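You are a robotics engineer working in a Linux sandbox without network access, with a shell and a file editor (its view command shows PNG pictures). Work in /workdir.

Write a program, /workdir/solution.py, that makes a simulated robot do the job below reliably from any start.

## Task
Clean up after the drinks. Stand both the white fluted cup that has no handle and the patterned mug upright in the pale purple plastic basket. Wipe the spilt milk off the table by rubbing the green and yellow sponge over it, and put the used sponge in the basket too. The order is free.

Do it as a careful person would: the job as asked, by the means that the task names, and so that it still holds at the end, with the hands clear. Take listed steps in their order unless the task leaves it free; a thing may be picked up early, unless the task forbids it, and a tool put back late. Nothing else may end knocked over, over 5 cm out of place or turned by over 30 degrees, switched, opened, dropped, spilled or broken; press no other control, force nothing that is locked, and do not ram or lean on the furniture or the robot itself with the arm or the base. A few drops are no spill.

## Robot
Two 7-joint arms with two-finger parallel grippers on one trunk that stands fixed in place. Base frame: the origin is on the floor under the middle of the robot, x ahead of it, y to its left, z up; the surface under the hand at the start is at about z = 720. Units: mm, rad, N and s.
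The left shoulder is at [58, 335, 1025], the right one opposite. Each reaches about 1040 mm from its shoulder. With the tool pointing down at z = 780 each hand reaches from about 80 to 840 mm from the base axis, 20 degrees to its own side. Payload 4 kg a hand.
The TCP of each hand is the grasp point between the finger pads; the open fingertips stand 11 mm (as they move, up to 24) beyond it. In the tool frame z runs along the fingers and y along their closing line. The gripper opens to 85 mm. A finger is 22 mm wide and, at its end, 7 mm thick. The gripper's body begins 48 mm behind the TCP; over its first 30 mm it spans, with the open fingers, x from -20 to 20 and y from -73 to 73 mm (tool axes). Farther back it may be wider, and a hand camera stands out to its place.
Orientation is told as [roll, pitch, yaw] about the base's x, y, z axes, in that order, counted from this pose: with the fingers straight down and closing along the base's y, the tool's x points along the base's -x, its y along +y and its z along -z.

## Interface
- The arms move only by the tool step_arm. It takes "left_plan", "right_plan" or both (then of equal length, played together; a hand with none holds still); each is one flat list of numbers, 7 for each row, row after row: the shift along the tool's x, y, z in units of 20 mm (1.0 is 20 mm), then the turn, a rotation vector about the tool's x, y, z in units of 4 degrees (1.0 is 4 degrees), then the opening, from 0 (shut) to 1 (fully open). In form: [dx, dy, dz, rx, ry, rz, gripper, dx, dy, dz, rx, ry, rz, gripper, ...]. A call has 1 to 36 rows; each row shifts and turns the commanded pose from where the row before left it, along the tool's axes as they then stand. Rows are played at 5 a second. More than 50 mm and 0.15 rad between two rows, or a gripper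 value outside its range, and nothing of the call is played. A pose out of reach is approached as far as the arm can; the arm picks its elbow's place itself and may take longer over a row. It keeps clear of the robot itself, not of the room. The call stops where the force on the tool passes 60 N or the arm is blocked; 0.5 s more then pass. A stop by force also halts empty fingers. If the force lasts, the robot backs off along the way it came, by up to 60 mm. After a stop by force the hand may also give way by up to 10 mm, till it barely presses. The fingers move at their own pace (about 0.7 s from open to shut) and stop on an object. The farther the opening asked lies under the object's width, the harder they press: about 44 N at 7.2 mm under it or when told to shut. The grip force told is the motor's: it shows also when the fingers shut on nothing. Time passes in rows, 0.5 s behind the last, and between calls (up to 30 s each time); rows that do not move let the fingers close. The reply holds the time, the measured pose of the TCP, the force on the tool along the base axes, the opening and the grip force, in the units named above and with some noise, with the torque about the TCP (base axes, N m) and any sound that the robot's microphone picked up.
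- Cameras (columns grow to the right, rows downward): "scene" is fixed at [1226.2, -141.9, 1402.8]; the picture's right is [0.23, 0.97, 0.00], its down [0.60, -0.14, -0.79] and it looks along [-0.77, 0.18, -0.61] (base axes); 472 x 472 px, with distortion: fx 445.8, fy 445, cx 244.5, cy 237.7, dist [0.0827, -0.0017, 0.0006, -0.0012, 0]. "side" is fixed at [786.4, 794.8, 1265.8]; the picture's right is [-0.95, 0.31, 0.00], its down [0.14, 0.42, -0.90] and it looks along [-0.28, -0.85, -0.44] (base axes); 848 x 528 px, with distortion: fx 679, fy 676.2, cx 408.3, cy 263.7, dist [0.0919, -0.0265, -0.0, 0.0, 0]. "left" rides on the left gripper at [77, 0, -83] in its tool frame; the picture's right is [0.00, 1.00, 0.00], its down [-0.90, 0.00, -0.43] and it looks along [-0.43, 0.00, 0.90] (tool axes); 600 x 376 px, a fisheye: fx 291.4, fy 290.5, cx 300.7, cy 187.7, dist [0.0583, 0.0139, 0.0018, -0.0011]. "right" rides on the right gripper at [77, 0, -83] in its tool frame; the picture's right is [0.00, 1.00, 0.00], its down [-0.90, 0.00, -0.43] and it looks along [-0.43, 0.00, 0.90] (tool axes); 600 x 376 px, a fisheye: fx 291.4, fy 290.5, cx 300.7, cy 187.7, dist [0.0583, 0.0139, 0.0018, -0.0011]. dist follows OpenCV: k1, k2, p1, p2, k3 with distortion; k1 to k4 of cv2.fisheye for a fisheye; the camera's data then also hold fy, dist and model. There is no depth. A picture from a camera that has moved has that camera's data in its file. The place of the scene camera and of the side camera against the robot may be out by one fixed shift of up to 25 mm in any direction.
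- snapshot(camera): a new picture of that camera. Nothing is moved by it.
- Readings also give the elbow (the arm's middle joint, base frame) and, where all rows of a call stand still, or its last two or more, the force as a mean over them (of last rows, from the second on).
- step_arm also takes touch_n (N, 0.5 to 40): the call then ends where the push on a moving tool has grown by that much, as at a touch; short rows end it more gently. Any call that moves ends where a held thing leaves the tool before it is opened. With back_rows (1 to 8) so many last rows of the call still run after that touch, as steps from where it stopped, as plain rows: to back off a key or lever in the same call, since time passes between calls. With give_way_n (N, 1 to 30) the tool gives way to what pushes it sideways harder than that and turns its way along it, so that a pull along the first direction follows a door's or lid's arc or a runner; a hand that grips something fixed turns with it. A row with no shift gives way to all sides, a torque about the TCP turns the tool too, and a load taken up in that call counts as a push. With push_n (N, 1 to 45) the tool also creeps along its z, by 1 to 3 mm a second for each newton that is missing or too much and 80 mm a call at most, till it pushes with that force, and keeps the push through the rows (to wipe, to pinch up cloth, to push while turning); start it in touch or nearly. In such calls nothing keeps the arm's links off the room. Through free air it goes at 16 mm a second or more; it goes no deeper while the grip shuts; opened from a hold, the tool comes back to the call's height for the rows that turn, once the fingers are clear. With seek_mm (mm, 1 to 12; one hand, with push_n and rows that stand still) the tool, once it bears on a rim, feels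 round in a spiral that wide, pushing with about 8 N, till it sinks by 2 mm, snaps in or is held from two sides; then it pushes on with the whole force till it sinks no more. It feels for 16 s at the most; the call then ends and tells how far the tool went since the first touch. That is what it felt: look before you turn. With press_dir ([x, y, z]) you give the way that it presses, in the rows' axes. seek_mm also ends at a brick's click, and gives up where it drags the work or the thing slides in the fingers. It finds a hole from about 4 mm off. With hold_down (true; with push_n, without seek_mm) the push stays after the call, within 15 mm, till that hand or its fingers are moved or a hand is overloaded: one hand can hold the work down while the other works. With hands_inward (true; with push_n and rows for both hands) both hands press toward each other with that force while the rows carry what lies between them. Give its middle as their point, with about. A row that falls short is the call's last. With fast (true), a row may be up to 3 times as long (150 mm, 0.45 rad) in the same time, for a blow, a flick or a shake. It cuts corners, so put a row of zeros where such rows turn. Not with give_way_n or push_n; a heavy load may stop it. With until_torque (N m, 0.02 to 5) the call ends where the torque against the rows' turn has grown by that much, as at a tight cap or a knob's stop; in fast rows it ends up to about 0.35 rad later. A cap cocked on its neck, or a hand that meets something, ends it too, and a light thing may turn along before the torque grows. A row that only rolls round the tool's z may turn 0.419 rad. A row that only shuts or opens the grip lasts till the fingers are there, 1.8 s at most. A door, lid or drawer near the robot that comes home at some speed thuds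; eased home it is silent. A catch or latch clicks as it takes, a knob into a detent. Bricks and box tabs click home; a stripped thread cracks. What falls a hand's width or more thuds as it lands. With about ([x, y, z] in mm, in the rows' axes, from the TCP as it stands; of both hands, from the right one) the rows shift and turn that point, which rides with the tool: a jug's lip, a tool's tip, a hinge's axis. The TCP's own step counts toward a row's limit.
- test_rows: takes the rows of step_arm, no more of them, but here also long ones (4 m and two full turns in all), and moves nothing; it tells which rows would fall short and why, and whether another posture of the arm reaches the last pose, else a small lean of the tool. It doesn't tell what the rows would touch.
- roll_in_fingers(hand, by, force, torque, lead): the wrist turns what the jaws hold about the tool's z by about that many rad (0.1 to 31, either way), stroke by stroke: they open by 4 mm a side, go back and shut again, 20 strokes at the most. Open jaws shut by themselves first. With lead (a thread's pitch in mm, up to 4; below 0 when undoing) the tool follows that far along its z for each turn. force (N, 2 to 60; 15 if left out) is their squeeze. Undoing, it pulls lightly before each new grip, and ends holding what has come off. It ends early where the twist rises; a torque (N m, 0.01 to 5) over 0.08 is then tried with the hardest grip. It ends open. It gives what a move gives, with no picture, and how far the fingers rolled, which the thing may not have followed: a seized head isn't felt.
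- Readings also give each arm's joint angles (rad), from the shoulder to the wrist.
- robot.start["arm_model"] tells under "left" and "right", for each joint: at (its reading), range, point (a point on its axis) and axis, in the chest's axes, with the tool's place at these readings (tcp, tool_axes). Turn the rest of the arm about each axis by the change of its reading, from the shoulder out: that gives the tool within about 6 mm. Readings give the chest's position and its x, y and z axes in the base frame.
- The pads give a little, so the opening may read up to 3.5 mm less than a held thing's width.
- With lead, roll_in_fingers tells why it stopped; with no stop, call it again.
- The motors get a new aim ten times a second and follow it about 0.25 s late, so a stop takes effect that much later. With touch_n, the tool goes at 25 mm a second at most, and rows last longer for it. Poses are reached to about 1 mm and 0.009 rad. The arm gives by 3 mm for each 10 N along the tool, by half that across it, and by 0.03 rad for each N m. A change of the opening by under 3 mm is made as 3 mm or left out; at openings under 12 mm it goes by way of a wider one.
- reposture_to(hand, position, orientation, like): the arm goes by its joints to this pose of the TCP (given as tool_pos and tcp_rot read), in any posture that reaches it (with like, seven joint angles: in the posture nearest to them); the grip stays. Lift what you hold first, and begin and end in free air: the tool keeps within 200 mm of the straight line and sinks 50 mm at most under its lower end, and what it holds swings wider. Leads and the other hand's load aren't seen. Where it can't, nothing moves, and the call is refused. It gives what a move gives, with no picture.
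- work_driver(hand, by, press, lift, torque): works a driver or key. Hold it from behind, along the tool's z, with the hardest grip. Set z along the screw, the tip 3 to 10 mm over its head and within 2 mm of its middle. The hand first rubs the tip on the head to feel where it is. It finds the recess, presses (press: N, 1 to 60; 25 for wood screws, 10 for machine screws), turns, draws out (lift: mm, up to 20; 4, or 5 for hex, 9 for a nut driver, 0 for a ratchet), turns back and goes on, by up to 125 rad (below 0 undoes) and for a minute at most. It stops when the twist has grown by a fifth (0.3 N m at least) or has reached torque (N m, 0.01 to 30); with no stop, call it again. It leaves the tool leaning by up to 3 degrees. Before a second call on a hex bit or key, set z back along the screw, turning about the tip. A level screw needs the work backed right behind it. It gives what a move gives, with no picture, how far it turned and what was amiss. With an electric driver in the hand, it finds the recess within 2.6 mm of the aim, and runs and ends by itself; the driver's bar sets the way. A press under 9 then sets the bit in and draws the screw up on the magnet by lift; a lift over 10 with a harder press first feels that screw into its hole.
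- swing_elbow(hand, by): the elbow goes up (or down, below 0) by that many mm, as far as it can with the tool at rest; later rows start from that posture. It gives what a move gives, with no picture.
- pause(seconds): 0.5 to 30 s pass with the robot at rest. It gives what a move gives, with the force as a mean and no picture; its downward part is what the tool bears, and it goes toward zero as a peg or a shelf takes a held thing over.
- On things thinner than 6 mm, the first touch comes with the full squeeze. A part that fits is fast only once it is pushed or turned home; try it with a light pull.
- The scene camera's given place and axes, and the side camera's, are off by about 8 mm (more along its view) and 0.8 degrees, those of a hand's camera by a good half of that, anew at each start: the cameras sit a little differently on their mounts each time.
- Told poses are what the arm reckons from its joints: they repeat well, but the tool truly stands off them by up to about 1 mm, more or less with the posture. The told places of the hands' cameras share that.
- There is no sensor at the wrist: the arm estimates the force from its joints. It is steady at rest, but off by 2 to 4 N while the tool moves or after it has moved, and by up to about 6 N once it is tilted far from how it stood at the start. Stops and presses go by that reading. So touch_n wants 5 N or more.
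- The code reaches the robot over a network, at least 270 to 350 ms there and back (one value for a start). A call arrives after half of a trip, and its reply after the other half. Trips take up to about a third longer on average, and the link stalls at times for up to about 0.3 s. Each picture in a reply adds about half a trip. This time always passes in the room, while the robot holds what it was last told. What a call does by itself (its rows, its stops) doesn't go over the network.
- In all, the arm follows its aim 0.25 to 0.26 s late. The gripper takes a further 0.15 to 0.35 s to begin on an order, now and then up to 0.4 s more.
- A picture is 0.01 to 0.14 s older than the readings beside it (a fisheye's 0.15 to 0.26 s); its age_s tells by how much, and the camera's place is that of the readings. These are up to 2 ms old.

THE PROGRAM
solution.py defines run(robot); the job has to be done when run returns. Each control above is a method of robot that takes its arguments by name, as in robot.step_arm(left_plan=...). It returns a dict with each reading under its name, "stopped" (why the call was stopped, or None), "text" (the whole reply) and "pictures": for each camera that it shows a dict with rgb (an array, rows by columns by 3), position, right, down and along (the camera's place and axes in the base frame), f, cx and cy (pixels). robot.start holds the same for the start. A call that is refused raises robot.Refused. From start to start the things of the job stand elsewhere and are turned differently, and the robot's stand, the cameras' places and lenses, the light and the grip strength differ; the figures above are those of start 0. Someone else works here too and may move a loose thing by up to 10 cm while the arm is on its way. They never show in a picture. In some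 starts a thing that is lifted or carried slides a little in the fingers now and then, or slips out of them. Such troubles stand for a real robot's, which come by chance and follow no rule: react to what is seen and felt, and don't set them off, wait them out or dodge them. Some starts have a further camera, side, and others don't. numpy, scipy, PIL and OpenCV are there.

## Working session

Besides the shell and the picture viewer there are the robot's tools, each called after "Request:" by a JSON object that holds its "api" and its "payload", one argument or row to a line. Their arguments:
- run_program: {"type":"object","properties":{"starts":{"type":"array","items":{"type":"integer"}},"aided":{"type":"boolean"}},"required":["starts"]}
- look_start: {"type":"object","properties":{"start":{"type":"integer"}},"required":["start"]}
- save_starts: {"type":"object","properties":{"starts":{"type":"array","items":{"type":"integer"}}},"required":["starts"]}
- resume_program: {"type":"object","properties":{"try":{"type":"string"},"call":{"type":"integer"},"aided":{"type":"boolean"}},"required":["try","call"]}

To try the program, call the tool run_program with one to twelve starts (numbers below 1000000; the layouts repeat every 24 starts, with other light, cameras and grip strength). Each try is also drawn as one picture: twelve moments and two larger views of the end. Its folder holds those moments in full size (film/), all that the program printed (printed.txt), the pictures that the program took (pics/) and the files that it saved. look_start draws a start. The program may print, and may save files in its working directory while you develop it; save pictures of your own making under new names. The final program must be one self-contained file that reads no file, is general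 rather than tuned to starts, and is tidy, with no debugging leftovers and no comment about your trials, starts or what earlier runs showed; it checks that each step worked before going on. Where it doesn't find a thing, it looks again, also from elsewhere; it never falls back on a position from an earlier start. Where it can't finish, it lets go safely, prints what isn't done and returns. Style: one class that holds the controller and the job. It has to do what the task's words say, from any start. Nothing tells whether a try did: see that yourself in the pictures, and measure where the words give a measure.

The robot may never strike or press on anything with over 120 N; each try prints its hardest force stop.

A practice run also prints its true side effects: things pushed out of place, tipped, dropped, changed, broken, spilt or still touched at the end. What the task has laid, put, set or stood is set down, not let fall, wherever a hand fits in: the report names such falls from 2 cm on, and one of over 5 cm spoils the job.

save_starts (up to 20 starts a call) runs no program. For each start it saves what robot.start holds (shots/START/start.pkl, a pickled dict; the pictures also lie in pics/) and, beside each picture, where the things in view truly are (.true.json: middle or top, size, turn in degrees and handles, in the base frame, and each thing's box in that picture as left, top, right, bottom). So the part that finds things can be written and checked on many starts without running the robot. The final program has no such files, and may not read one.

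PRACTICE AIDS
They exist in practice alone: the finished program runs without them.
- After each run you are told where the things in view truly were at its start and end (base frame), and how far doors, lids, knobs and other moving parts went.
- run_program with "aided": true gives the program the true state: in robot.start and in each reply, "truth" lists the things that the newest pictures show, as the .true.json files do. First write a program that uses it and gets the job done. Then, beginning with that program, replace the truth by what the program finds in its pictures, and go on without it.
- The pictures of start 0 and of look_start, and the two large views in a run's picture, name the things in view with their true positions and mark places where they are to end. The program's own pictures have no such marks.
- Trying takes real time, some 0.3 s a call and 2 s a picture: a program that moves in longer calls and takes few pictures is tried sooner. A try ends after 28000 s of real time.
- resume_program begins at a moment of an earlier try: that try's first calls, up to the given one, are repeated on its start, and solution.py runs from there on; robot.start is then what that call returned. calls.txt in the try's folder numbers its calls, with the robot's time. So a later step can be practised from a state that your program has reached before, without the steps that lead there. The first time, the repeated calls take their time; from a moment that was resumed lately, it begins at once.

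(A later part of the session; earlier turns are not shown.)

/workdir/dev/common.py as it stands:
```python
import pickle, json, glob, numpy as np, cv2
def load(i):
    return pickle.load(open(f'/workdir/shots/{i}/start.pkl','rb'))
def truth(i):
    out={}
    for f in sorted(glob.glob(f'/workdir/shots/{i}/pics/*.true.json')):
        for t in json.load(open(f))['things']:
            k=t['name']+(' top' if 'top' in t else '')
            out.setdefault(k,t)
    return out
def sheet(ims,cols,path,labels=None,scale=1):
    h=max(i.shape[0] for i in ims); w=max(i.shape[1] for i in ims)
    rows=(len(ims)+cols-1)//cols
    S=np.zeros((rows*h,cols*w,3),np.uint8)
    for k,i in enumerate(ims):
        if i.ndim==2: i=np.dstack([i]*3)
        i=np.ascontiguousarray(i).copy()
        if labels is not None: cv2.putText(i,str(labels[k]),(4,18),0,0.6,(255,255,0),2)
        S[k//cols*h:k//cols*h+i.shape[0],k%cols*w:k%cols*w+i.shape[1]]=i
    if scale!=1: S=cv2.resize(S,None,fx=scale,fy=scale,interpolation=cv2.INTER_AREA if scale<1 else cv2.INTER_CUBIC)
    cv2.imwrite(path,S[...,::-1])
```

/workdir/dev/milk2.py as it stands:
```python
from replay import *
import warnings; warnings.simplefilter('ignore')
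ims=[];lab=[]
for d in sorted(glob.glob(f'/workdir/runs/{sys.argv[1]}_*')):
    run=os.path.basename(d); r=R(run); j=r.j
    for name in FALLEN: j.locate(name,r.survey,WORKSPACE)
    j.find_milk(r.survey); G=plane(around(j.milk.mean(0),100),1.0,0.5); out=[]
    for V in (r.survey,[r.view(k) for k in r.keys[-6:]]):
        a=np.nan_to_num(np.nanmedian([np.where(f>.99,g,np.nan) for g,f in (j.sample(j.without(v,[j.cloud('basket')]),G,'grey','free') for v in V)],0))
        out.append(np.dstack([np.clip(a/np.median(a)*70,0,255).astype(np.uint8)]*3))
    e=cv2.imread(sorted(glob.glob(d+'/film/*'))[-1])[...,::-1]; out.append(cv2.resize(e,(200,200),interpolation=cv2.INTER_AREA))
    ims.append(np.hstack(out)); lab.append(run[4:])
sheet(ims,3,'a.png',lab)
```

View /workdir/dev/a.png

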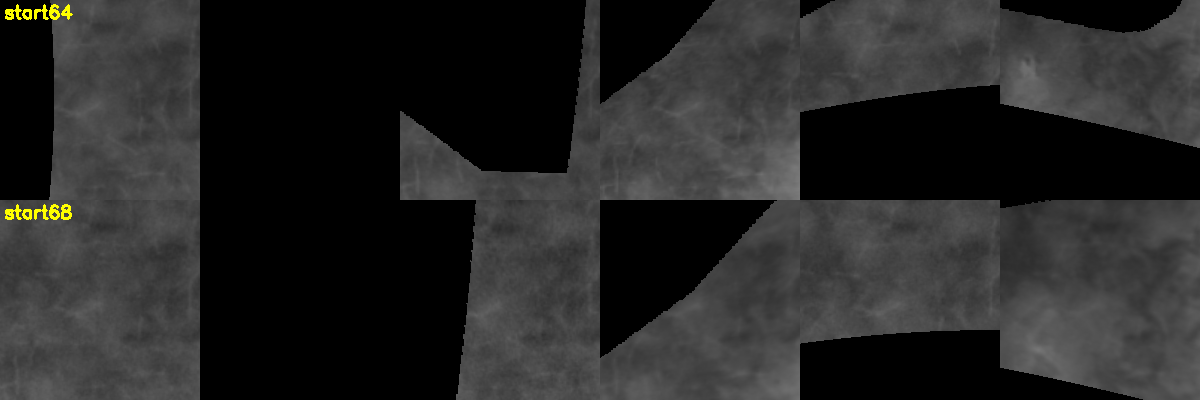

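Request:
{"api": "run_program", "payload": {
  "starts": [100,101,102,103,104,105,106,107,108,109,110,111]
}}

```text
start 100: the program ran to its end; ended at 251 s after 94 calls; force stops 0; side effects: none; picture: runs/036_start100/film.png
truly, at the start (base frame, mm): white fluted cup middle [495.0, 195.0, 757.0], turned -118.0 degrees; plastic basket top [403.0, -202.0, 723.0], turned 110.0 degrees; patterned mug middle [853.0, -41.0, 763.0], turned 60.0 degrees; sponge middle [778.0, 212.0, 736.0]; plastic basket middle [403.0, -202.0, 771.0], turned 110.0 degrees; large paper tissue middle [382.0, -213.0, 725.0], its own corners [[365.0, -284.0, 727.0], [445.0, -251.0, 726.0], [400.0, -142.0, 725.0], [319.0, -175.0, 724.0]], 100% lying open; zip bag middle [352.0, -198.0, 726.0], its own corners [[312.0, -307.0, 727.0], [454.0, -253.0, 726.0], [393.0, -93.0, 724.0], [252.0, -147.0, 725.0]], 100% lying open; tiny off-white bottle cap middle [565.0, 300.0, 764.0], turned 90.0 degrees; small paper tissue middle [344.0, -236.0, 724.0], its own corners [[332.0, -288.0, 725.0], [391.0, -262.0, 724.0], [357.0, -183.0, 724.0], [297.0, -210.0, 724.0]], 100% lying open; drinking glass middle [330.0, 350.0, 772.0], turned 90.0 degrees; tiny off-white bottle middle [565.0, 300.0, 744.0], turned 90.0 degrees
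truly, at the end (base frame, mm): white fluted cup middle [450.0, -130.0, 760.0], turned -118.0 degrees; plastic basket top [403.0, -202.0, 723.0], turned 110.0 degrees; patterned mug middle [505.0, -229.0, 766.0], turned -9.0 degrees; sponge middle [347.0, -202.0, 742.0]; plastic basket middle [403.0, -202.0, 771.0], turned 110.0 degrees; kettle lid middle [579.0, 752.0, 923.0], turned to -0.0 degrees (shut 0.0, open 85.0); small pink-lidded box lid middle [390.0, 520.0, 761.0], turned 62.0 degrees; small pink-lidded box middle [390.0, 520.0, 741.0], turned 62.0 degrees; small purple bottle cap middle [655.0, 590.0, 786.0], turned 90.0 degrees; small blue stapler arm middle [395.0, 660.0, 741.0], turned to -0.0 degrees (shut 0.0, open 13.0); small blue stapler middle [395.0, 660.0, 730.0], turned 125.0 degrees; steel kettle middle [580.0, 772.0, 831.0], turned 90.0 degrees; black mesh pen cup middle [285.0, 660.0, 769.0], turned 90.0 degrees; small purple bottle middle [655.0, 590.0, 755.0], turned 90.0 degrees; drinking glass middle [330.0, 350.0, 772.0], turned 90.0 degrees; kettle base middle [580.0, 750.0, 733.0], turned 90.0 degrees
truly, parts that move: steel stapler arm turns from 0 (shut) to 13 (open) degrees: -0 at the start, -0 to -0 on the way, -0 at the end; table cutlery drawer slides from 0 (shut) to 280 (open) mm: 0 at the start, 0 to 0 on the way, 0 at the end; kettle lid turns from 0 (shut) to 85 (open) degrees: -0 at the start, -0 to -0 on the way, -0 at the end; small blue stapler arm turns from 0 (shut) to 13 (open) degrees: -0 at the start, -0 to -0 on the way, -0 at the end
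Done.

start 101: the program ran to its end; ended at 315 s after 119 calls; force stops 0; side effects: none; picture: runs/036_start101/film.png
truly, at the start (base frame, mm): white fluted cup middle [725.0, 97.0, 757.0], turned 30.0 degrees; plastic basket top [479.0, -161.0, 723.0], turned -1.0 degrees; patterned mug middle [779.0, -194.0, 763.0], turned -16.0 degrees; sponge middle [854.0, 158.0, 736.0]; plastic basket middle [479.0, -161.0, 771.0], turned -1.0 degrees; large paper tissue middle [476.0, -136.0, 725.0], its own corners [[416.0, -94.0, 727.0], [417.0, -181.0, 726.0], [535.0, -179.0, 725.0], [534.0, -92.0, 724.0]], 100% lying open; small paper tissue middle [468.0, -93.0, 724.0], its own corners [[423.0, -62.0, 725.0], [427.0, -127.0, 724.0], [512.0, -123.0, 724.0], [509.0, -58.0, 724.0]], 100% lying open; zip bag middle [501.0, -113.0, 726.0], its own corners [[414.0, -37.0, 728.0], [413.0, -189.0, 726.0], [584.0, -189.0, 724.0], [584.0, -38.0, 725.0]], 100% lying open; drinking glass middle [380.0, 400.0, 772.0], turned 90.0 degrees
truly, at the end (base frame, mm): white fluted cup middle [530.0, -231.0, 760.0], turned 27.0 degrees; plastic basket top [479.0, -161.0, 723.0], turned -1.0 degrees; patterned mug middle [438.0, -215.0, 766.0], turned 55.0 degrees; sponge middle [453.0, -108.0, 743.0]; plastic basket middle [479.0, -161.0, 771.0], turned -1.0 degrees; small pink-lidded box lid middle [440.0, 570.0, 761.0], turned 62.0 degrees; small pink-lidded box middle [440.0, 570.0, 741.0], turned 62.0 degrees; kettle lid middle [629.0, 802.0, 923.0], turned to -0.0 degrees (shut 0.0, open 85.0); drinking glass middle [380.0, 400.0, 772.0], turned 90.0 degrees; small blue stapler arm middle [445.0, 710.0, 741.0], turned to -0.0 degrees (shut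 0.0, open 13.0); black mesh pen cup middle [335.0, 710.0, 769.0], turned 90.0 degrees; small blue stapler middle [445.0, 710.0, 730.0], turned 125.0 degrees; small purple bottle cap middle [705.0, 640.0, 786.0], turned 90.0 degrees; tiny off-white bottle cap middle [615.0, 350.0, 764.0], turned 90.0 degrees; small purple bottle middle [705.0, 640.0, 755.0], turned 90.0 degrees; steel kettle middle [630.0, 822.0, 831.0], turned 90.0 degrees
truly, parts that move: steel stapler arm turns from 0 (shut) to 13 (open) degrees: -0 at the start, -0 to -0 on the way, -0 at the end; kettle lid turns from 0 (shut) to 85 (open) degrees: -0 at the start, -0 to -0 on the way, -0 at the end; small blue stapler arm turns from 0 (shut) to 13 (open) degrees: -0 at the start, -0 to -0 on the way, -0 at the end
Trouble: the basket has been moved
Done.

start 102: the program ran to its end; ended at 228 s after 88 calls; force stops 0; side effects: none; picture: runs/036_start102/film.png
truly, at the start (base frame, mm): white fluted cup middle [699.0, 119.0, 757.0], turned 62.0 degrees; plastic basket top [385.0, -201.0, 723.0], turned 85.0 degrees; patterned mug middle [705.0, -304.0, 763.0], turned 89.0 degrees; sponge middle [556.0, 218.0, 736.0]; plastic basket middle [385.0, -201.0, 771.0], turned 85.0 degrees; tiny off-white bottle cap middle [565.0, 300.0, 764.0], turned 90.0 degrees; tiny off-white bottle middle [565.0, 300.0, 744.0], turned 90.0 degrees; large paper tissue middle [361.0, -202.0, 725.0], its own corners [[315.0, -259.0, 727.0], [401.0, -263.0, 726.0], [407.0, -145.0, 725.0], [320.0, -141.0, 724.0]], 100% lying open; small paper tissue middle [317.0, -207.0, 724.0], its own corners [[283.0, -249.0, 725.0], [348.0, -250.0, 724.0], [350.0, -165.0, 724.0], [285.0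, -163.0, 724.0]], 100% lying open; drinking glass middle [330.0, 350.0, 772.0], turned 90.0 degrees; zip bag middle [340.0, -175.0, 726.0], its own corners [[258.0, -257.0, 727.0], [409.0, -269.0, 726.0], [422.0, -98.0, 724.0], [271.0, -87.0, 725.0]], 100% lying open; steel stapler middle [664.0, 326.0, 729.0], turned 65.0 degrees; steel stapler arm middle [678.0, 320.0, 728.0], turned to -0.0 degrees (shut 0.0, open 13.0)
truly, at the end (base frame, mm): white fluted cup middle [460.0, -156.0, 760.0], turned 61.0 degrees; plastic basket top [385.0, -201.0, 723.0], turned 85.0 degrees; patterned mug middle [442.0, -243.0, 766.0], turned 119.0 degrees; sponge middle [331.0, -196.0, 743.0]; plastic basket middle [385.0, -201.0, 771.0], turned 85.0 degrees; small pink-lidded box lid middle [390.0, 520.0, 761.0], turned 62.0 degrees; small pink-lidded box middle [390.0, 520.0, 741.0], turned 62.0 degrees; small blue stapler arm middle [395.0, 660.0, 741.0], turned to -0.0 degrees (shut 0.0, open 13.0); small purple bottle cap middle [655.0, 590.0, 786.0], turned 90.0 degrees; small blue stapler middle [395.0, 660.0, 730.0], turned 125.0 degrees; steel kettle middle [580.0, 772.0, 831.0], turned 90.0 degrees; black mesh pen cup middle [285.0, 660.0, 769.0], turned 90.0 degrees; small purple bottle middle [655.0, 590.0, 755.0], turned 90.0 degrees; drinking glass middle [330.0, 350.0, 772.0], turned 90.0 degrees; kettle base middle [580.0, 750.0, 733.0], turned 90.0 degrees; tiny off-white bottle cap middle [565.0, 300.0, 764.0], turned 90.0 degrees
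truly, parts that move: steel stapler arm turns from 0 (shut) to 13 (open) degrees: -0 at the start, -0 to -0 on the way, -0 at the end; small blue stapler arm turns from 0 (shut) to 13 (open) degrees: -0 at the start, -0 to -0 on the way, -0 at the end
Done.

start 103: the program ran to its end; ended at 265 s after 100 calls; force stops 0; side effects: none; picture: runs/036_start103/film.png
truly, at the start (base frame, mm): white fluted cup middle [478.0, 359.0, 757.0], turned 81.0 degrees; plastic basket top [404.0, -98.0, 723.0], turned 105.0 degrees; patterned mug middle [813.0, 67.0, 763.0], turned -31.0 degrees; sponge middle [902.0, 247.0, 736.0]; plastic basket middle [404.0, -98.0, 771.0], turned 105.0 degrees; tiny off-white bottle cap middle [565.0, 400.0, 764.0], turned 90.0 degrees; tiny off-white bottle middle [565.0, 400.0, 744.0], turned 90.0 degrees; drinking glass middle [330.0, 450.0, 772.0], turned 90.0 degrees; steel stapler middle [664.0, 426.0, 729.0], turned 65.0 degrees; steel stapler arm middle [678.0, 419.0, 728.0], turned to -0.0 degrees (shut 0.0, open 13.0); large paper tissue middle [382.0, -107.0, 725.0], its own corners [[358.0, -176.0, 727.0], [441.0, -151.0, 726.0], [406.0, -38.0, 725.0], [323.0, -64.0, 724.0]], 100% lying open; zip bag middle [353.0, -89.0, 726.0], its own corners [[304.0, -194.0, 727.0], [450.0, -153.0, 726.0], [404.0, 11.0, 724.0], [258.0, -31.0, 725.0]], 100% lying open; small paper tissue middle [342.0, -127.0, 724.0], its own corners [[325.0, -178.0, 725.0], [387.0, -157.0, 724.0], [359.0, -76.0, 724.0], [297.0, -97.0, 724.0]], 100% lying open; small pink-lidded box lid middle [390.0, 620.0, 761.0], turned 62.0 degrees; small pink-lidded box middle [390.0, 620.0, 741.0], turned 62.0 degrees; small purple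 bottle cap middle [655.0, 690.0, 786.0], turned 90.0 degrees
truly, at the end (base frame, mm): white fluted cup middle [458.0, -31.0, 760.0], turned 30.0 degrees; plastic basket top [404.0, -98.0, 723.0], turned 105.0 degrees; patterned mug middle [472.0, -144.0, 766.0], turned -128.0 degrees; sponge middle [351.0, -112.0, 743.0]; plastic basket middle [404.0, -98.0, 771.0], turned 105.0 degrees; small pink-lidded box lid middle [390.0, 620.0, 761.0], turned 62.0 degrees; small pink-lidded box middle [390.0, 620.0, 741.0], turned 62.0 degrees; drinking glass middle [330.0, 450.0, 772.0], turned 90.0 degrees; tiny off-white bottle cap middle [565.0, 400.0, 764.0], turned 90.0 degrees; small purple bottle cap middle [655.0, 690.0, 786.0], turned 90.0 degrees; tiny off-white bottle middle [565.0, 400.0, 744.0], turned 90.0 degrees; small blue stapler arm middle [395.0, 760.0, 741.0], turned to -0.0 degrees (shut 0.0, open 13.0); small purple bottle middle [655.0, 690.0, 755.0], turned 90.0 degrees; small blue stapler middle [395.0, 760.0, 730.0], turned 125.0 degrees; black mesh pen cup middle [285.0, 760.0, 769.0], turned 90.0 degrees; steel stapler middle [664.0, 426.0, 729.0], turned 65.0 degrees
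truly, parts that move: steel stapler arm turns from 0 (shut) to 13 (open) degrees: -0 at the start, -0 to -0 on the way, -0 at the end; small blue stapler arm turns from 0 (shut) to 13 (open) degrees: -0 at the start, -0 to -0 on the way, -0 at the end
Done.

start 104: the program ran to its end; ended at 246 s after 89 calls; force stops 0; side effects: none; picture: runs/036_start104/film.png
truly, at the start (base frame, mm): white fluted cup middle [665.0, -216.0, 757.0], turned -28.0 degrees; plastic basket top [827.0, 189.0, 723.0], turned 1.0 degrees; patterned mug middle [625.0, 222.0, 763.0], turned 95.0 degrees; sponge middle [316.0, -77.0, 736.0]; plastic basket middle [827.0, 189.0, 771.0], turned 1.0 degrees; tiny off-white bottle cap middle [585.0, -300.0, 764.0], turned -90.0 degrees; steel stapler arm middle [472.0, -319.0, 728.0], turned to -0.0 degrees (shut 0.0, open 13.0); steel stapler middle [486.0, -326.0, 729.0], turned -115.0 degrees; tiny off-white bottle middle [585.0, -300.0, 744.0], turned -90.0 degrees
truly, at the end (base frame, mm): white fluted cup middle [879.0, 119.0, 760.0], turned 21.0 degrees; plastic basket top [827.0, 189.0, 723.0], turned 1.0 degrees; patterned mug middle [792.0, 126.0, 766.0], turned 35.0 degrees; sponge middle [809.0, 240.0, 743.0]; plastic basket middle [827.0, 189.0, 771.0], turned 1.0 degrees; kettle lid middle [571.0, -752.0, 923.0], turned to -0.0 degrees (shut 0.0, open 85.0); small purple bottle cap middle [495.0, -590.0, 786.0], turned -90.0 degrees; small purple bottle middle [495.0, -590.0, 755.0], turned -90.0 degrees; kettle switch middle [570.0, -848.0, 922.0], turned to -0.0 degrees (shut 0.0, open 12.0); steel kettle middle [570.0, -772.0, 831.0], turned -90.0 degrees; kettle base middle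 [570.0, -750.0, 733.0], turned -90.0 degrees; steel stapler middle [486.0, -326.0, 729.0], turned -115.0 degrees; steel stapler arm middle [472.0, -319.0, 728.0], turned to -0.0 degrees (shut 0.0, open 13.0); tiny off-white bottle cap middle [585.0, -300.0, 764.0], turned -90.0 degrees; small pink-lidded box lid middle [760.0, -520.0, 761.0], turned -118.0 degrees; tiny off-white bottle middle [585.0, -300.0, 744.0], turned -90.0 degrees
truly, parts that move: steel stapler arm turns from 0 (shut) to 13 (open) degrees: -0 at the start, -0 to -0 on the way, -0 at the end; small blue stapler arm turns from 0 (shut) to 13 (open) degrees: -0 at the start, -0 to -0 on the way, -0 at the end; kettle lid turns from 0 (shut) to 85 (open) degrees: -0 at the start, -0 to -0 on the way, -0 at the end; kettle switch turns from 0 (shut) to 12 (open) degrees: -0 at the start, -0 to -0 on the way, -0 at the end
Done.

start 105: the program ran to its end; ended at 250 s after 88 calls; force stops 0; side effects: none; picture: runs/036_start105/film.png
truly, at the start (base frame, mm): white fluted cup middle [722.0, 175.0, 757.0], turned 88.0 degrees; plastic basket top [402.0, -139.0, 723.0], turned -86.0 degrees; patterned mug middle [864.0, -132.0, 763.0], turned 8.0 degrees; sponge middle [824.0, 320.0, 736.0]; plastic basket middle [402.0, -139.0, 771.0], turned -86.0 degrees; zip bag middle [449.0, -158.0, 726.0], its own corners [[519.0, -65.0, 728.0], [368.0, -75.0, 726.0], [379.0, -246.0, 724.0], [531.0, -235.0, 725.0]], 100% lying open; large paper tissue middle [425.0, -134.0, 725.0], its own corners [[462.0, -72.0, 727.0], [376.0, -79.0, 726.0], [387.0, -197.0, 725.0], [474.0, -189.0, 724.0]], 100% lying open; small paper tissue middle [468.0, -124.0, 724.0], its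 own corners [[495.0, -77.0, 725.0], [430.0, -85.0, 724.0], [441.0, -170.0, 724.0], [505.0, -162.0, 724.0]], 100% lying open
truly, at the end (base frame, mm): white fluted cup middle [335.0, -195.0, 760.0], turned 48.0 degrees; plastic basket top [402.0, -139.0, 723.0], turned -86.0 degrees; patterned mug middle [316.0, -81.0, 766.0], turned 148.0 degrees; sponge middle [460.0, -156.0, 742.0]; plastic basket middle [402.0, -139.0, 771.0], turned -86.0 degrees; small pink-lidded box lid middle [440.0, 620.0, 761.0], turned 62.0 degrees; small pink-lidded box middle [440.0, 620.0, 741.0], turned 62.0 degrees; drinking glass middle [380.0, 450.0, 772.0], turned 90.0 degrees; tiny off-white bottle cap middle [615.0, 400.0, 764.0], turned 90.0 degrees; kettle lid middle [629.0, 852.0, 923.0], turned to -0.0 degrees (shut 0.0, open 85.0); small blue stapler arm middle [445.0, 760.0, 741.0], turned to -0.0 degrees (shut 0.0, open 13.0); black mesh pen cup middle [335.0, 760.0, 769.0], turned 90.0 degrees; small blue stapler middle [445.0, 760.0, 730.0], turned 125.0 degrees; small purple bottle cap middle [705.0, 690.0, 786.0], turned 90.0 degrees; tiny off-white bottle middle [615.0, 400.0, 744.0], turned 90.0 degrees; small purple bottle middle [705.0, 690.0, 755.0], turned 90.0 degrees
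truly, parts that move: steel stapler arm turns from 0 (shut) to 13 (open) degrees: -0 at the start, -0 to -0 on the way, -0 at the end; kettle lid turns from 0 (shut) to 85 (open) degrees: -0 at the start, -0 to -0 on the way, -0 at the end; small blue stapler arm turns from 0 (shut) to 13 (open) degrees: -0 at the start, -0 to -0 on the way, -0 at the end
Done.

start 106: the program ran to its end; ended at 274 s after 96 calls; force stops 0; side effects: none; picture: runs/036_start106/film.png
truly, at the start (base frame, mm): white fluted cup middle [660.0, 151.0, 757.0], turned 83.0 degrees; plastic basket top [384.0, -167.0, 723.0], turned 75.0 degrees; patterned mug middle [867.0, -124.0, 763.0], turned -53.0 degrees; sponge middle [727.0, 11.0, 736.0]; plastic basket middle [384.0, -167.0, 771.0], turned 75.0 degrees; large paper tissue middle [361.0, -164.0, 725.0], its own corners [[306.0, -212.0, 727.0], [390.0, -232.0, 726.0], [416.0, -116.0, 725.0], [332.0, -97.0, 724.0]], 100% lying open; zip bag middle [345.0, -134.0, 726.0], its own corners [[250.0, -200.0, 727.0], [397.0, -238.0, 726.0], [440.0, -73.0, 725.0], [293.0, -35.0, 725.0]], 100% lying open; small paper tissue middle [317.0, -161.0, 724.0], its own corners [[277.0, -197.0, 725.0], [340.0, -209.0, 724.0], [357.0, -125.0, 724.0], [294.0, -112.0, 724.0]], 100% lying open; tiny off-white bottle cap middle [565.0, 350.0, 764.0], turned 90.0 degrees; tiny off-white bottle middle [565.0, 350.0, 744.0], turned 90.0 degrees; drinking glass middle [330.0, 400.0, 772.0], turned 90.0 degrees
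truly, at the end (base frame, mm): white fluted cup middle [464.0, -137.0, 760.0], turned 83.0 degrees; plastic basket top [384.0, -167.0, 723.0], turned 75.0 degrees; patterned mug middle [451.0, -222.0, 766.0], turned 35.0 degrees; sponge middle [325.0, -174.0, 743.0]; plastic basket middle [384.0, -167.0, 771.0], turned 75.0 degrees; small pink-lidded box lid middle [390.0, 570.0, 761.0], turned 62.0 degrees; kettle lid middle [579.0, 802.0, 923.0], turned to -0.0 degrees (shut 0.0, open 85.0); small pink-lidded box middle [390.0, 570.0, 741.0], turned 62.0 degrees; small purple bottle cap middle [655.0, 640.0, 786.0], turned 90.0 degrees; small blue stapler arm middle [395.0, 710.0, 741.0], turned to -0.0 degrees (shut 0.0, open 13.0); drinking glass middle [330.0, 400.0, 772.0], turned 90.0 degrees; small blue stapler middle [395.0, 710.0, 730.0], turned 125.0 degrees; small purple bottle middle [655.0, 640.0, 755.0], turned 90.0 degrees; tiny off-white bottle cap middle [565.0, 350.0, 764.0], turned 90.0 degrees; black mesh pen cup middle [285.0, 710.0, 769.0], turned 90.0 degrees; steel kettle middle [580.0, 822.0, 831.0], turned 90.0 degrees
truly, parts that move: steel stapler arm turns from 0 (shut) to 13 (open) degrees: -0 at the start, -0 to -0 on the way, -0 at the end; kettle lid turns from 0 (shut) to 85 (open) degrees: -0 at the start, -0 to -0 on the way, -0 at the end; small blue stapler arm turns from 0 (shut) to 13 (open) degrees: -0 at the start, -0 to -0 on the way, -0 at the end; kettle switch turns from 0 (shut) to 12 (open) degrees: -0 at the start, -0 to -0 on the way, -0 at the end
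Done.

start 107: the program ran to its end; ended at 272 s after 103 calls; force stops 0; side effects: none; picture: runs/036_start107/film.png
truly, at the start (base frame, mm): white fluted cup middle [478.0, 247.0, 757.0], turned 34.0 degrees; plastic basket top [383.0, -102.0, 723.0], turned 167.0 degrees; patterned mug middle [698.0, -162.0, 763.0], turned 112.0 degrees; sponge middle [869.0, 165.0, 736.0]; plastic basket middle [383.0, -102.0, 771.0], turned 167.0 degrees; small paper tissue middle [379.0, -171.0, 724.0], its own corners [[416.0, -210.0, 725.0], [427.0, -146.0, 724.0], [342.0, -132.0, 724.0], [331.0, -196.0, 724.0]], 100% lying open; large paper tissue middle [381.0, -127.0, 725.0], its own corners [[430.0, -180.0, 727.0], [447.0, -95.0, 726.0], [331.0, -73.0, 725.0], [315.0, -158.0, 724.0]], 100% lying open; zip bag middle [351.0, -144.0, 726.0], its own corners [[420.0, -237.0, 727.0], [453.0, -89.0, 726.0], [286.0, -52.0, 724.0], [254.0, -200.0, 725.0]], 100% lying open; drinking glass middle [380.0, 450.0, 772.0], turned 90.0 degrees; tiny off-white bottle cap middle [615.0, 400.0, 764.0], turned 90.0 degrees
truly, at the end (base frame, mm): white fluted cup middle [448.0, -45.0, 760.0], turned -58.0 degrees; plastic basket top [383.0, -102.0, 723.0], turned 167.0 degrees; patterned mug middle [361.0, -12.0, 766.0], turned 42.0 degrees; sponge middle [372.0, -155.0, 743.0]; plastic basket middle [383.0, -102.0, 771.0], turned 167.0 degrees; small pink-lidded box lid middle [440.0, 620.0, 761.0], turned 62.0 degrees; small pink-lidded box middle [440.0, 620.0, 741.0], turned 62.0 degrees; drinking glass middle [380.0, 450.0, 772.0], turned 90.0 degrees; tiny off-white bottle cap middle [615.0, 400.0, 764.0], turned 90.0 degrees; small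 blue stapler arm middle [445.0, 760.0, 741.0], turned to -0.0 degrees (shut 0.0, open 13.0); black mesh pen cup middle [335.0, 760.0, 769.0], turned 90.0 degrees; tiny off-white bottle middle [615.0, 400.0, 744.0], turned 90.0 degrees; small purple bottle cap middle [705.0, 690.0, 786.0], turned 90.0 degrees; small blue stapler middle [445.0, 760.0, 730.0], turned 125.0 degrees; small purple bottle middle [705.0, 690.0, 755.0], turned 90.0 degrees; steel stapler middle [714.0, 426.0, 729.0], turned 65.0 degrees
truly, parts that move: steel stapler arm turns from 0 (shut) to 13 (open) degrees: -0 at the start, -0 to -0 on the way, -0 at the end; small blue stapler arm turns from 0 (shut) to 13 (open) degrees: -0 at the start, -0 to -0 on the way, -0 at the end
Done.

start 108: the program ran to its end; ended at 271 s after 101 calls; force stops 0; side effects: none; picture: runs/036_start108/film.png
truly, at the start (base frame, mm): white fluted cup middle [483.0, 365.0, 757.0], turned 85.0 degrees; plastic basket top [427.0, -160.0, 723.0], turned 170.0 degrees; patterned mug middle [657.0, -108.0, 763.0], turned 6.0 degrees; sponge middle [906.0, -14.0, 736.0]; plastic basket middle [427.0, -160.0, 771.0], turned 170.0 degrees; small paper tissue middle [426.0, -228.0, 724.0], its own corners [[465.0, -265.0, 725.0], [473.0, -201.0, 724.0], [387.0, -190.0, 724.0], [380.0, -255.0, 724.0]], 100% lying open; large paper tissue middle [426.0, -183.0, 725.0], its own corners [[478.0, -235.0, 727.0], [491.0, -149.0, 726.0], [374.0, -132.0, 725.0], [362.0, -218.0, 724.0]], 100% lying open; zip bag middle [397.0, -202.0, 726.0], its own corners [[471.0, -291.0, 727.0], [497.0, -142.0, 726.0], [328.0, -112.0, 724.0], [303.0, -262.0, 725.0]], 100% lying open; tiny off-white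 bottle cap middle [565.0, 350.0, 764.0], turned 90.0 degrees; tiny off-white bottle middle [565.0, 350.0, 744.0], turned 90.0 degrees; drinking glass middle [330.0, 400.0, 772.0], turned 90.0 degrees
truly, at the end (base frame, mm): white fluted cup middle [492.0, -100.0, 760.0], turned 85.0 degrees; plastic basket top [427.0, -160.0, 723.0], turned 170.0 degrees; patterned mug middle [406.0, -75.0, 766.0], turned 25.0 degrees; sponge middle [421.0, -211.0, 743.0]; plastic basket middle [427.0, -160.0, 771.0], turned 170.0 degrees; small pink-lidded box lid middle [390.0, 570.0, 761.0], turned 62.0 degrees; small pink-lidded box middle [390.0, 570.0, 741.0], turned 62.0 degrees; small purple bottle cap middle [655.0, 640.0, 786.0], turned 90.0 degrees; small blue stapler arm middle [395.0, 710.0, 741.0], turned to -0.0 degrees (shut 0.0, open 13.0); drinking glass middle [330.0, 400.0, 772.0], turned 90.0 degrees; small blue stapler middle [395.0, 710.0, 730.0], turned 125.0 degrees; black mesh pen cup middle [285.0, 710.0, 769.0], turned 90.0 degrees; small purple bottle middle [655.0, 640.0, 755.0], turned 90.0 degrees; tiny off-white bottle cap middle [565.0, 350.0, 764.0], turned 90.0 degrees; steel kettle middle [580.0, 822.0, 831.0], turned 90.0 degrees; tiny off-white bottle middle [565.0, 350.0, 744.0], turned 90.0 degrees
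truly, parts that move: steel stapler arm turns from 0 (shut) to 13 (open) degrees: -0 at the start, -0 to -0 on the way, -0 at the end; small blue stapler arm turns from 0 (shut) to 13 (open) degrees: -0 at the start, -0 to -0 on the way, -0 at the end
Done.

start 109: the program ran to its end; ended at 269 s after 108 calls; force stops 0; side effects: none; picture: runs/036_start109/film.png
truly, at the start (base frame, mm): white fluted cup middle [582.0, 251.0, 757.0], turned -67.0 degrees; plastic basket top [446.0, -103.0, 723.0], turned 91.0 degrees; patterned mug middle [774.0, -199.0, 763.0], turned -162.0 degrees; sponge middle [908.0, 50.0, 736.0]; plastic basket middle [446.0, -103.0, 771.0], turned 91.0 degrees; large paper tissue middle [421.0, -107.0, 725.0], its own corners [[381.0, -168.0, 727.0], [468.0, -164.0, 726.0], [462.0, -46.0, 725.0], [375.0, -50.0, 724.0]], 100% lying open; small paper tissue middle [378.0, -116.0, 724.0], its own corners [[349.0, -161.0, 725.0], [414.0, -156.0, 724.0], [407.0, -70.0, 724.0], [342.0, -76.0, 724.0]], 100% lying open; tiny off-white bottle cap middle [565.0, 350.0, 764.0], turned 90.0 degrees; zip bag middle [398.0, -82.0, 726.0], its own corners [[324.0, -172.0, 728.0], [476.0, -168.0, 726.0], [471.0, 3.0, 724.0], [320.0, -2.0, 726.0]], 100% lying open; drinking glass middle [330.0, 400.0, 772.0], turned 90.0 degrees; tiny off-white bottle middle [565.0, 350.0, 744.0], turned 90.0 degrees
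truly, at the end (base frame, mm): white fluted cup middle [515.0, -52.0, 760.0], turned -77.0 degrees; plastic basket top [446.0, -103.0, 723.0], turned 91.0 degrees; patterned mug middle [505.0, -143.0, 766.0], turned 136.0 degrees; sponge middle [391.0, -104.0, 743.0]; plastic basket middle [446.0, -103.0, 771.0], turned 91.0 degrees; small pink-lidded box lid middle [390.0, 570.0, 761.0], turned 62.0 degrees; kettle lid middle [579.0, 802.0, 923.0], turned to -0.0 degrees (shut 0.0, open 85.0); small pink-lidded box middle [390.0, 570.0, 741.0], turned 62.0 degrees; small purple bottle cap middle [655.0, 640.0, 786.0], turned 90.0 degrees; small blue stapler arm middle [395.0, 710.0, 741.0], turned to -0.0 degrees (shut 0.0, open 13.0); drinking glass middle [330.0, 400.0, 772.0], turned 90.0 degrees; small blue stapler middle [395.0, 710.0, 730.0], turned 125.0 degrees; small purple bottle middle [655.0, 640.0, 755.0], turned 90.0 degrees; tiny off-white bottle cap middle [565.0, 350.0, 764.0], turned 90.0 degrees; black mesh pen cup middle [285.0, 710.0, 769.0], turned 90.0 degrees; steel kettle middle [580.0, 822.0, 831.0], turned 90.0 degrees
truly, parts that move: steel stapler arm turns from 0 (shut) to 13 (open) degrees: -0 at the start, -0 to -0 on the way, -0 at the end; kettle lid turns from 0 (shut) to 85 (open) degrees: -0 at the start, -0 to -0 on the way, -0 at the end; small blue stapler arm turns from 0 (shut) to 13 (open) degrees: -0 at the start, -0 to -0 on the way, -0 at the end
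Done.

start 110: the program ran to its end; ended at 296 s after 113 calls; force stops 0; side effects: none; picture: runs/036_start110/film.png
truly, at the start (base frame, mm): white fluted cup middle [732.0, 139.0, 757.0], turned 168.0 degrees; plastic basket top [466.0, -162.0, 723.0], turned -76.0 degrees; patterned mug middle [772.0, -149.0, 763.0], turned -3.0 degrees; sponge middle [896.0, 182.0, 736.0]; plastic basket middle [466.0, -162.0, 771.0], turned -76.0 degrees; zip bag middle [517.0, -171.0, 726.0], its own corners [[568.0, -67.0, 727.0], [421.0, -106.0, 726.0], [465.0, -271.0, 724.0], [612.0, -232.0, 725.0]], 100% lying open; large paper tissue middle [489.0, -153.0, 725.0], its own corners [[514.0, -84.0, 727.0], [430.0, -108.0, 726.0], [464.0, -222.0, 725.0], [547.0, -197.0, 724.0]], 100% lying open; tiny off-white bottle cap middle [615.0, 350.0, 764.0], turned 90.0 degrees; small paper tissue middle [529.0, -134.0, 724.0], its own corners [[547.0, -83.0, 725.0], [485.0, -103.0, 724.0], [511.0, -185.0, 724.0], [573.0, -165.0, 724.0]], 100% lying open; tiny off-white bottle middle [615.0, 350.0, 744.0], turned 90.0 degrees; drinking glass middle [380.0, 400.0, 772.0], turned 90.0 degrees; steel stapler middle [714.0, 376.0, 729.0], turned 65.0 degrees; steel stapler arm middle [728.0, 370.0, 728.0], turned to -0.0 degrees (shut 0.0, open 13.0)
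truly, at the end (base frame, mm): white fluted cup middle [411.0, -228.0, 760.0], turned 119.0 degrees; plastic basket top [466.0, -162.0, 723.0], turned -76.0 degrees; patterned mug middle [380.0, -145.0, 766.0], turned -111.0 degrees; sponge middle [520.0, -150.0, 743.0]; plastic basket middle [466.0, -162.0, 771.0], turned -76.0 degrees; small pink-lidded box lid middle [440.0, 570.0, 761.0], turned 62.0 degrees; small pink-lidded box middle [440.0, 570.0, 741.0], turned 62.0 degrees; drinking glass middle [380.0, 400.0, 772.0], turned 90.0 degrees; small blue stapler arm middle [445.0, 710.0, 741.0], turned to -0.0 degrees (shut 0.0, open 13.0); black mesh pen cup middle [335.0, 710.0, 769.0], turned 90.0 degrees; small blue stapler middle [445.0, 710.0, 730.0], turned 125.0 degrees; small purple bottle cap middle [705.0, 640.0, 786.0], turned 90.0 degrees; tiny off-white bottle cap middle [615.0, 350.0, 764.0], turned 90.0 degrees; small purple bottle middle [705.0, 640.0, 755.0], turned 90.0 degrees; steel kettle middle [630.0, 822.0, 831.0], turned 90.0 degrees; tiny off-white bottle middle [615.0, 350.0, 744.0], turned 90.0 degrees
truly, parts that move: steel stapler arm turns from 0 (shut) to 13 (open) degrees: -0 at the start, -0 to -0 on the way, -0 at the end; table cutlery drawer slides from 0 (shut) to 280 (open) mm: 0 at the start, 0 to 0 on the way, 0 at the end; small blue stapler arm turns from 0 (shut) to 13 (open) degrees: -0 at the start, -0 to -0 on the way, -0 at the end
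Done.

start 111: the program ran to its end; ended at 265 s after 99 calls; force stops 0; side effects: none; picture: runs/036_start111/film.png
truly, at the start (base frame, mm): white fluted cup middle [429.0, 145.0, 757.0], turned 168.0 degrees; plastic basket top [372.0, -174.0, 723.0], turned 90.0 degrees; patterned mug middle [631.0, -163.0, 763.0], turned 78.0 degrees; sponge middle [856.0, 130.0, 736.0]; plastic basket middle [372.0, -174.0, 771.0], turned 90.0 degrees; large paper tissue middle [348.0, -178.0, 725.0], its own corners [[307.0, -238.0, 727.0], [394.0, -235.0, 726.0], [389.0, -117.0, 725.0], [303.0, -120.0, 724.0]], 100% lying open; small paper tissue middle [305.0, -185.0, 724.0], its own corners [[274.0, -230.0, 725.0], [339.0, -227.0, 724.0], [335.0, -141.0, 724.0], [270.0, -144.0, 724.0]], 100% lying open; zip bag middle [325.0, -152.0, 726.0], its own corners [[250.0, -241.0, 727.0], [401.0, -240.0, 726.0], [401.0, -69.0, 724.0], [249.0, -70.0, 725.0]], 100% lying open; tiny off-white bottle cap middle [565.0, 350.0, 764.0], turned 90.0 degrees; tiny off-white bottle middle [565.0, 350.0, 744.0], turned 90.0 degrees
truly, at the end (base frame, mm): white fluted cup middle [441.0, -124.0, 760.0], turned 167.0 degrees; plastic basket top [372.0, -174.0, 723.0], turned 90.0 degrees; patterned mug middle [452.0, -211.0, 766.0], turned 48.0 degrees; sponge middle [316.0, -175.0, 743.0]; plastic basket middle [372.0, -174.0, 771.0], turned 90.0 degrees; small pink-lidded box lid middle [390.0, 570.0, 761.0], turned 62.0 degrees; kettle lid middle [579.0, 802.0, 923.0], turned to -0.0 degrees (shut 0.0, open 85.0); small pink-lidded box middle [390.0, 570.0, 741.0], turned 62.0 degrees; small purple bottle cap middle [655.0, 640.0, 786.0], turned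 90.0 degrees; small blue stapler arm middle [395.0, 710.0, 741.0], turned to -0.0 degrees (shut 0.0, open 13.0); drinking glass middle [330.0, 400.0, 772.0], turned 90.0 degrees; small blue stapler middle [395.0, 710.0, 730.0], turned 125.0 degrees; small purple bottle middle [655.0, 640.0, 755.0], turned 90.0 degrees; tiny off-white bottle cap middle [565.0, 350.0, 764.0], turned 90.0 degrees; black mesh pen cup middle [285.0, 710.0, 769.0], turned 90.0 degrees; steel kettle middle [580.0, 822.0, 831.0], turned 90.0 degrees
truly, parts that move: steel stapler arm turns from 0 (shut) to 13 (open) degrees: -0 at the start, -0 to -0 on the way, -0 at the end; table cutlery drawer slides from 0 (shut) to 280 (open) mm: 0 at the start, 0 to 0 on the way, 0 at the end; kettle lid turns from 0 (shut) to 85 (open) degrees: -0 at the start, -0 to -0 on the way, -0 at the end; small blue stapler arm turns from 0 (shut) to 13 (open) degrees: -0 at the start, -0 to -0 on the way, -0 at the end
Done.
```

```bash
cd /workdir/dev; python milk2.py 036; cd ..; grep -n "has been moved" -B32 -A12 solution.py; cut -c1-150 runs/036_start101/calls.txt; cat dev/replay.py
```

```text
1022-        for name in FALLEN:
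1023-            if not self.locate(name, views, WORKSPACE, fallen=True) and not self.find_from_near(name):
1024-                self.places.pop(name, None)
1025-            elif name != "basket" and not self.in_basket(name):
1026-                self.on_table.append(self.places[name][:2])
1027-        if self.find_milk(views):
1028-            self.wiped = False
1029-            self.on_table += list(self.milk[::20, :2])
1030-        self.clutter = self.find_clutter(views)
1031-
1032-    def still_there(self, name, tolerance):
1033-        """Looks at a thing from where the hand is, or else from above; tells whether the hand saw it in its place."""
1034-        old = self.places[name]
1035-        if not self.locate(name, [self.look(self.active)], around(old, 130.0)):
1036-            if not self.find_from_near(name):
1037-                raise RuntimeError(f"the {name} is not where it was")
1038-            return False
1039-        change = self.places[name] - old
1040-        turn = 0.0 if self.kind[name] == "cup" else abs(np.sin(change[3]) if name == "sponge" else wrap(change[3]))
1041-        return np.hypot(*change[:2]) < tolerance and turn < 0.25
1042-
1043-    def check_basket(self):
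1044-        """Makes sure that the basket's rim is where it was, stepping aside if the held thing hides most of it."""
1045-        hand, views = self.active, []
1046-        for pose in shifted([self.pose[self.active]] * 4, ahead=[0, -130, 0, 0], left=[0, 0, 130, -130]):
1047-            if not views or self.slack(hand, pose) > 0:
1048-                self.travel(hand, pose)
1049-                views.append(self.look(hand))
1050-                drops = self.edge_contrast("basket", views, self.places["basket"], 2.5)
1051-                if np.isfinite(drops).any(0).mean() > 0.35:
1052-                    break
1053-        if np.isfinite(drops).sum() > 20 and self.agreement(drops) < 0.65:
1054:            raise RuntimeError("the basket has been moved")
1055-
1056-    def held_place(self, pose):
1057-        return np.r_[shifted(pose, *self.hold[:3])[:3], pose[3] + self.hold[3]]
1058-
1059-    def grips(self):
1060-        if self.held == "sponge":
1061-            return self.reading[self.active + "_gripper_force"] > 2.5
1062-        return self.gap(self.active) > GRASP_OPENING[self.held] + 4
1063-
1064-    # ------------------------------------------------------------------ handling
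1065-
1066-    def reach_down(self, hand, pose, name):
1 3.6 s step_arm
2 3.9 s snapshot
3 4.4 s snapshot
4 8.2 s step_arm
5 8.6 s snapshot
6 9.1 s snapshot
7 12.5 s step_arm
8 12.8 s snapshot
9 13.3 s snapshot
10 21.3 s step_arm
11 24.9 s step_arm
12 25.2 s snapshot
13 27.2 s step_arm
14 27.5 s snapshot
15 28.8 s step_arm
16 32.6 s step_arm
17 35.4 s step_arm
18 37.5 s step_arm
19 41.2 s step_arm
20 41.5 s snapshot
21 49.2 s step_arm
22 51.1 s step_arm
23 53.0 s step_arm
24 53.4 s snapshot
25 59.3 s step_arm
26 63.3 s step_arm
27 63.6 s snapshot
28 66.3 s step_arm
29 66.7 s snapshot
30 67.9 s step_arm
31 71.6 s step_arm
32 73.4 s step_arm
33 75.5 s step_arm
34 79.9 s step_arm
35 80.3 s snapshot
36 84.1 s step_arm
37 91.4 s step_arm
38 92.8 s step_arm
39 94.6 s step_arm
40 95.0 s snapshot
41 99.5 s step_arm
42 99.8 s snapshot
43 100.3 s snapshot
44 104.9 s step_arm
45 105.2 s snapshot
46 105.7 s snapshot
47 108.5 s step_arm
48 108.8 s snapshot
49 109.3 s snapshot
50 113.5 s step_arm
51 115.9 s step_arm
52 116.2 s snapshot
53 118.2 s step_arm
54 118.6 s snapshot
55 119.8 s step_arm
56 123.5 s step_arm
57 125.3 s step_arm
58 127.3 s step_arm
59 129.9 s step_arm
60 130.2 s snapshot
61 132.0 s step_arm
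62 132.3 s snapshot
63 134.9 s step_arm
64 142.4 s step_arm
65 143.8 s step_arm
66 146.2 s step_arm
67 146.5 s snapshot
68 149.7 s step_arm
69 153.5 s step_arm
70 153.8 s snapshot
71 156.8 s step_arm
72 157.2 s snapshot
73 158.4 s step_arm
74 162.1 s step_arm
75 165.1 s step_arm
76 167.2 s step_arm
77 170.9 s step_arm
78 177.8 s step_arm
79 183.8 s step_arm
80 189.8 s step_arm
81 195.9 s step_arm
82 201.9 s step_arm
83 203.9 s step_arm
84 206.2 s step_arm
85 206.5 s snapshot
86 208.8 s step_arm
87 215.6 s step_arm
88 221.6 s step_arm
89 227.6 s step_arm
90 233.6 s step_arm
91 239.7 s step_arm
92 241.7 s step_arm
93 243.8 s step_arm
94 244.2 s snapshot
95 246.6 s step_arm
96 253.4 s step_arm
97 259.4 s step_arm
98 265.4 s step_arm
99 271.5 s step_arm
100 277.5 s step_arm
101 279.7 s step_arm
102 281.9 s step_arm
103 282.2 s snapshot
104 284.9 s step_arm
105 285.3 s snapshot
106 292.6 s step_arm
107 294.5 s step_arm
108 296.5 s step_arm
109 296.9 s snapshot
110 301.5 s step_arm
111 301.8 s snapshot
112 302.3 s snapshot
113 306.1 s step_arm
114 306.4 s snapshot
115 306.9 s snapshot
116 310.3 s step_arm
117 310.6 s snapshot
118 311.2 s snapshot
119 315.2 s step_arm
import sys,time,pickle,os,types,re
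from common import *
sys.path.insert(0,'/workdir'); sys.dont_write_bytecode=True
import solution as S
from solution import *
np.set_printoptions(suppress=True,linewidth=170,precision=2)
def pics(run):
    out={}
    for f in sorted(glob.glob(f'/workdir/runs/{run}/pics/*.png')):
        n,c=os.path.basename(f)[:-4].split('_')
        if c not in SIDE: continue
        p=json.load(open(f[:-4]+'.json')); p={k:np.array(v) if isinstance(v,list) else v for k,v in p.items()}
        p['rgb']=cv2.imread(f)[...,::-1].copy(); out[int(n) if int(n) else c]=(c,p)
    return out
class R:
    def __init__(s,run):
        s.j=CleanUp(types.SimpleNamespace(start=load(0))); s.p=pics(run); s.keys=list(s.p); s.run=run
        s.survey=[s.view(k) for k in s.keys[:8]]
        f=f'/workdir/runs/{run}/mount.pkl'
        if os.path.exists(f): s.j.mount=pickle.load(open(f,'rb'))
        else: s.j.calibrate(s.survey); pickle.dump(s.j.mount,open('/tmp/m.pkl','wb'))
    def view(s,k,gap=85.):
        c,p=s.p[k]; s.j.reading=dict(s.j.reading); s.j.reading[c+'_finger_gap']=gap; return s.j.make_view(c,p)
def top(j,views,extra=()):
    import warnings; warnings.simplefilter('ignore')
    G=plane(WORKSPACE,2,0); L=[np.where(f>.99,g,np.nan) for g,f in(j.sample(w,G,'grey','free') for w in views)]
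    im=np.dstack([np.nan_to_num(np.nanmedian(L,0)).astype(np.uint8)]*3)
    def put(P,col):
        for p in P:
            a,b=int((p[0]-WORKSPACE[0])/2),int((p[1]-WORKSPACE[2])/2)
            if 0<=a<im.shape[0] and 0<=b<im.shape[1]: im[a,b]=col(p)
    if j.milk is not None: put(j.milk,lambda p:(0,200,255))
    for n in j.places: put(j.cloud(n),lambda p:(0,255,0))
    for d in((0,0,0),(2,0,0),(0,2,0),(2,2,0)): put(j.clutter+d,lambda p:(255,int((p[2]-720)*2.1),0))
    return im
```

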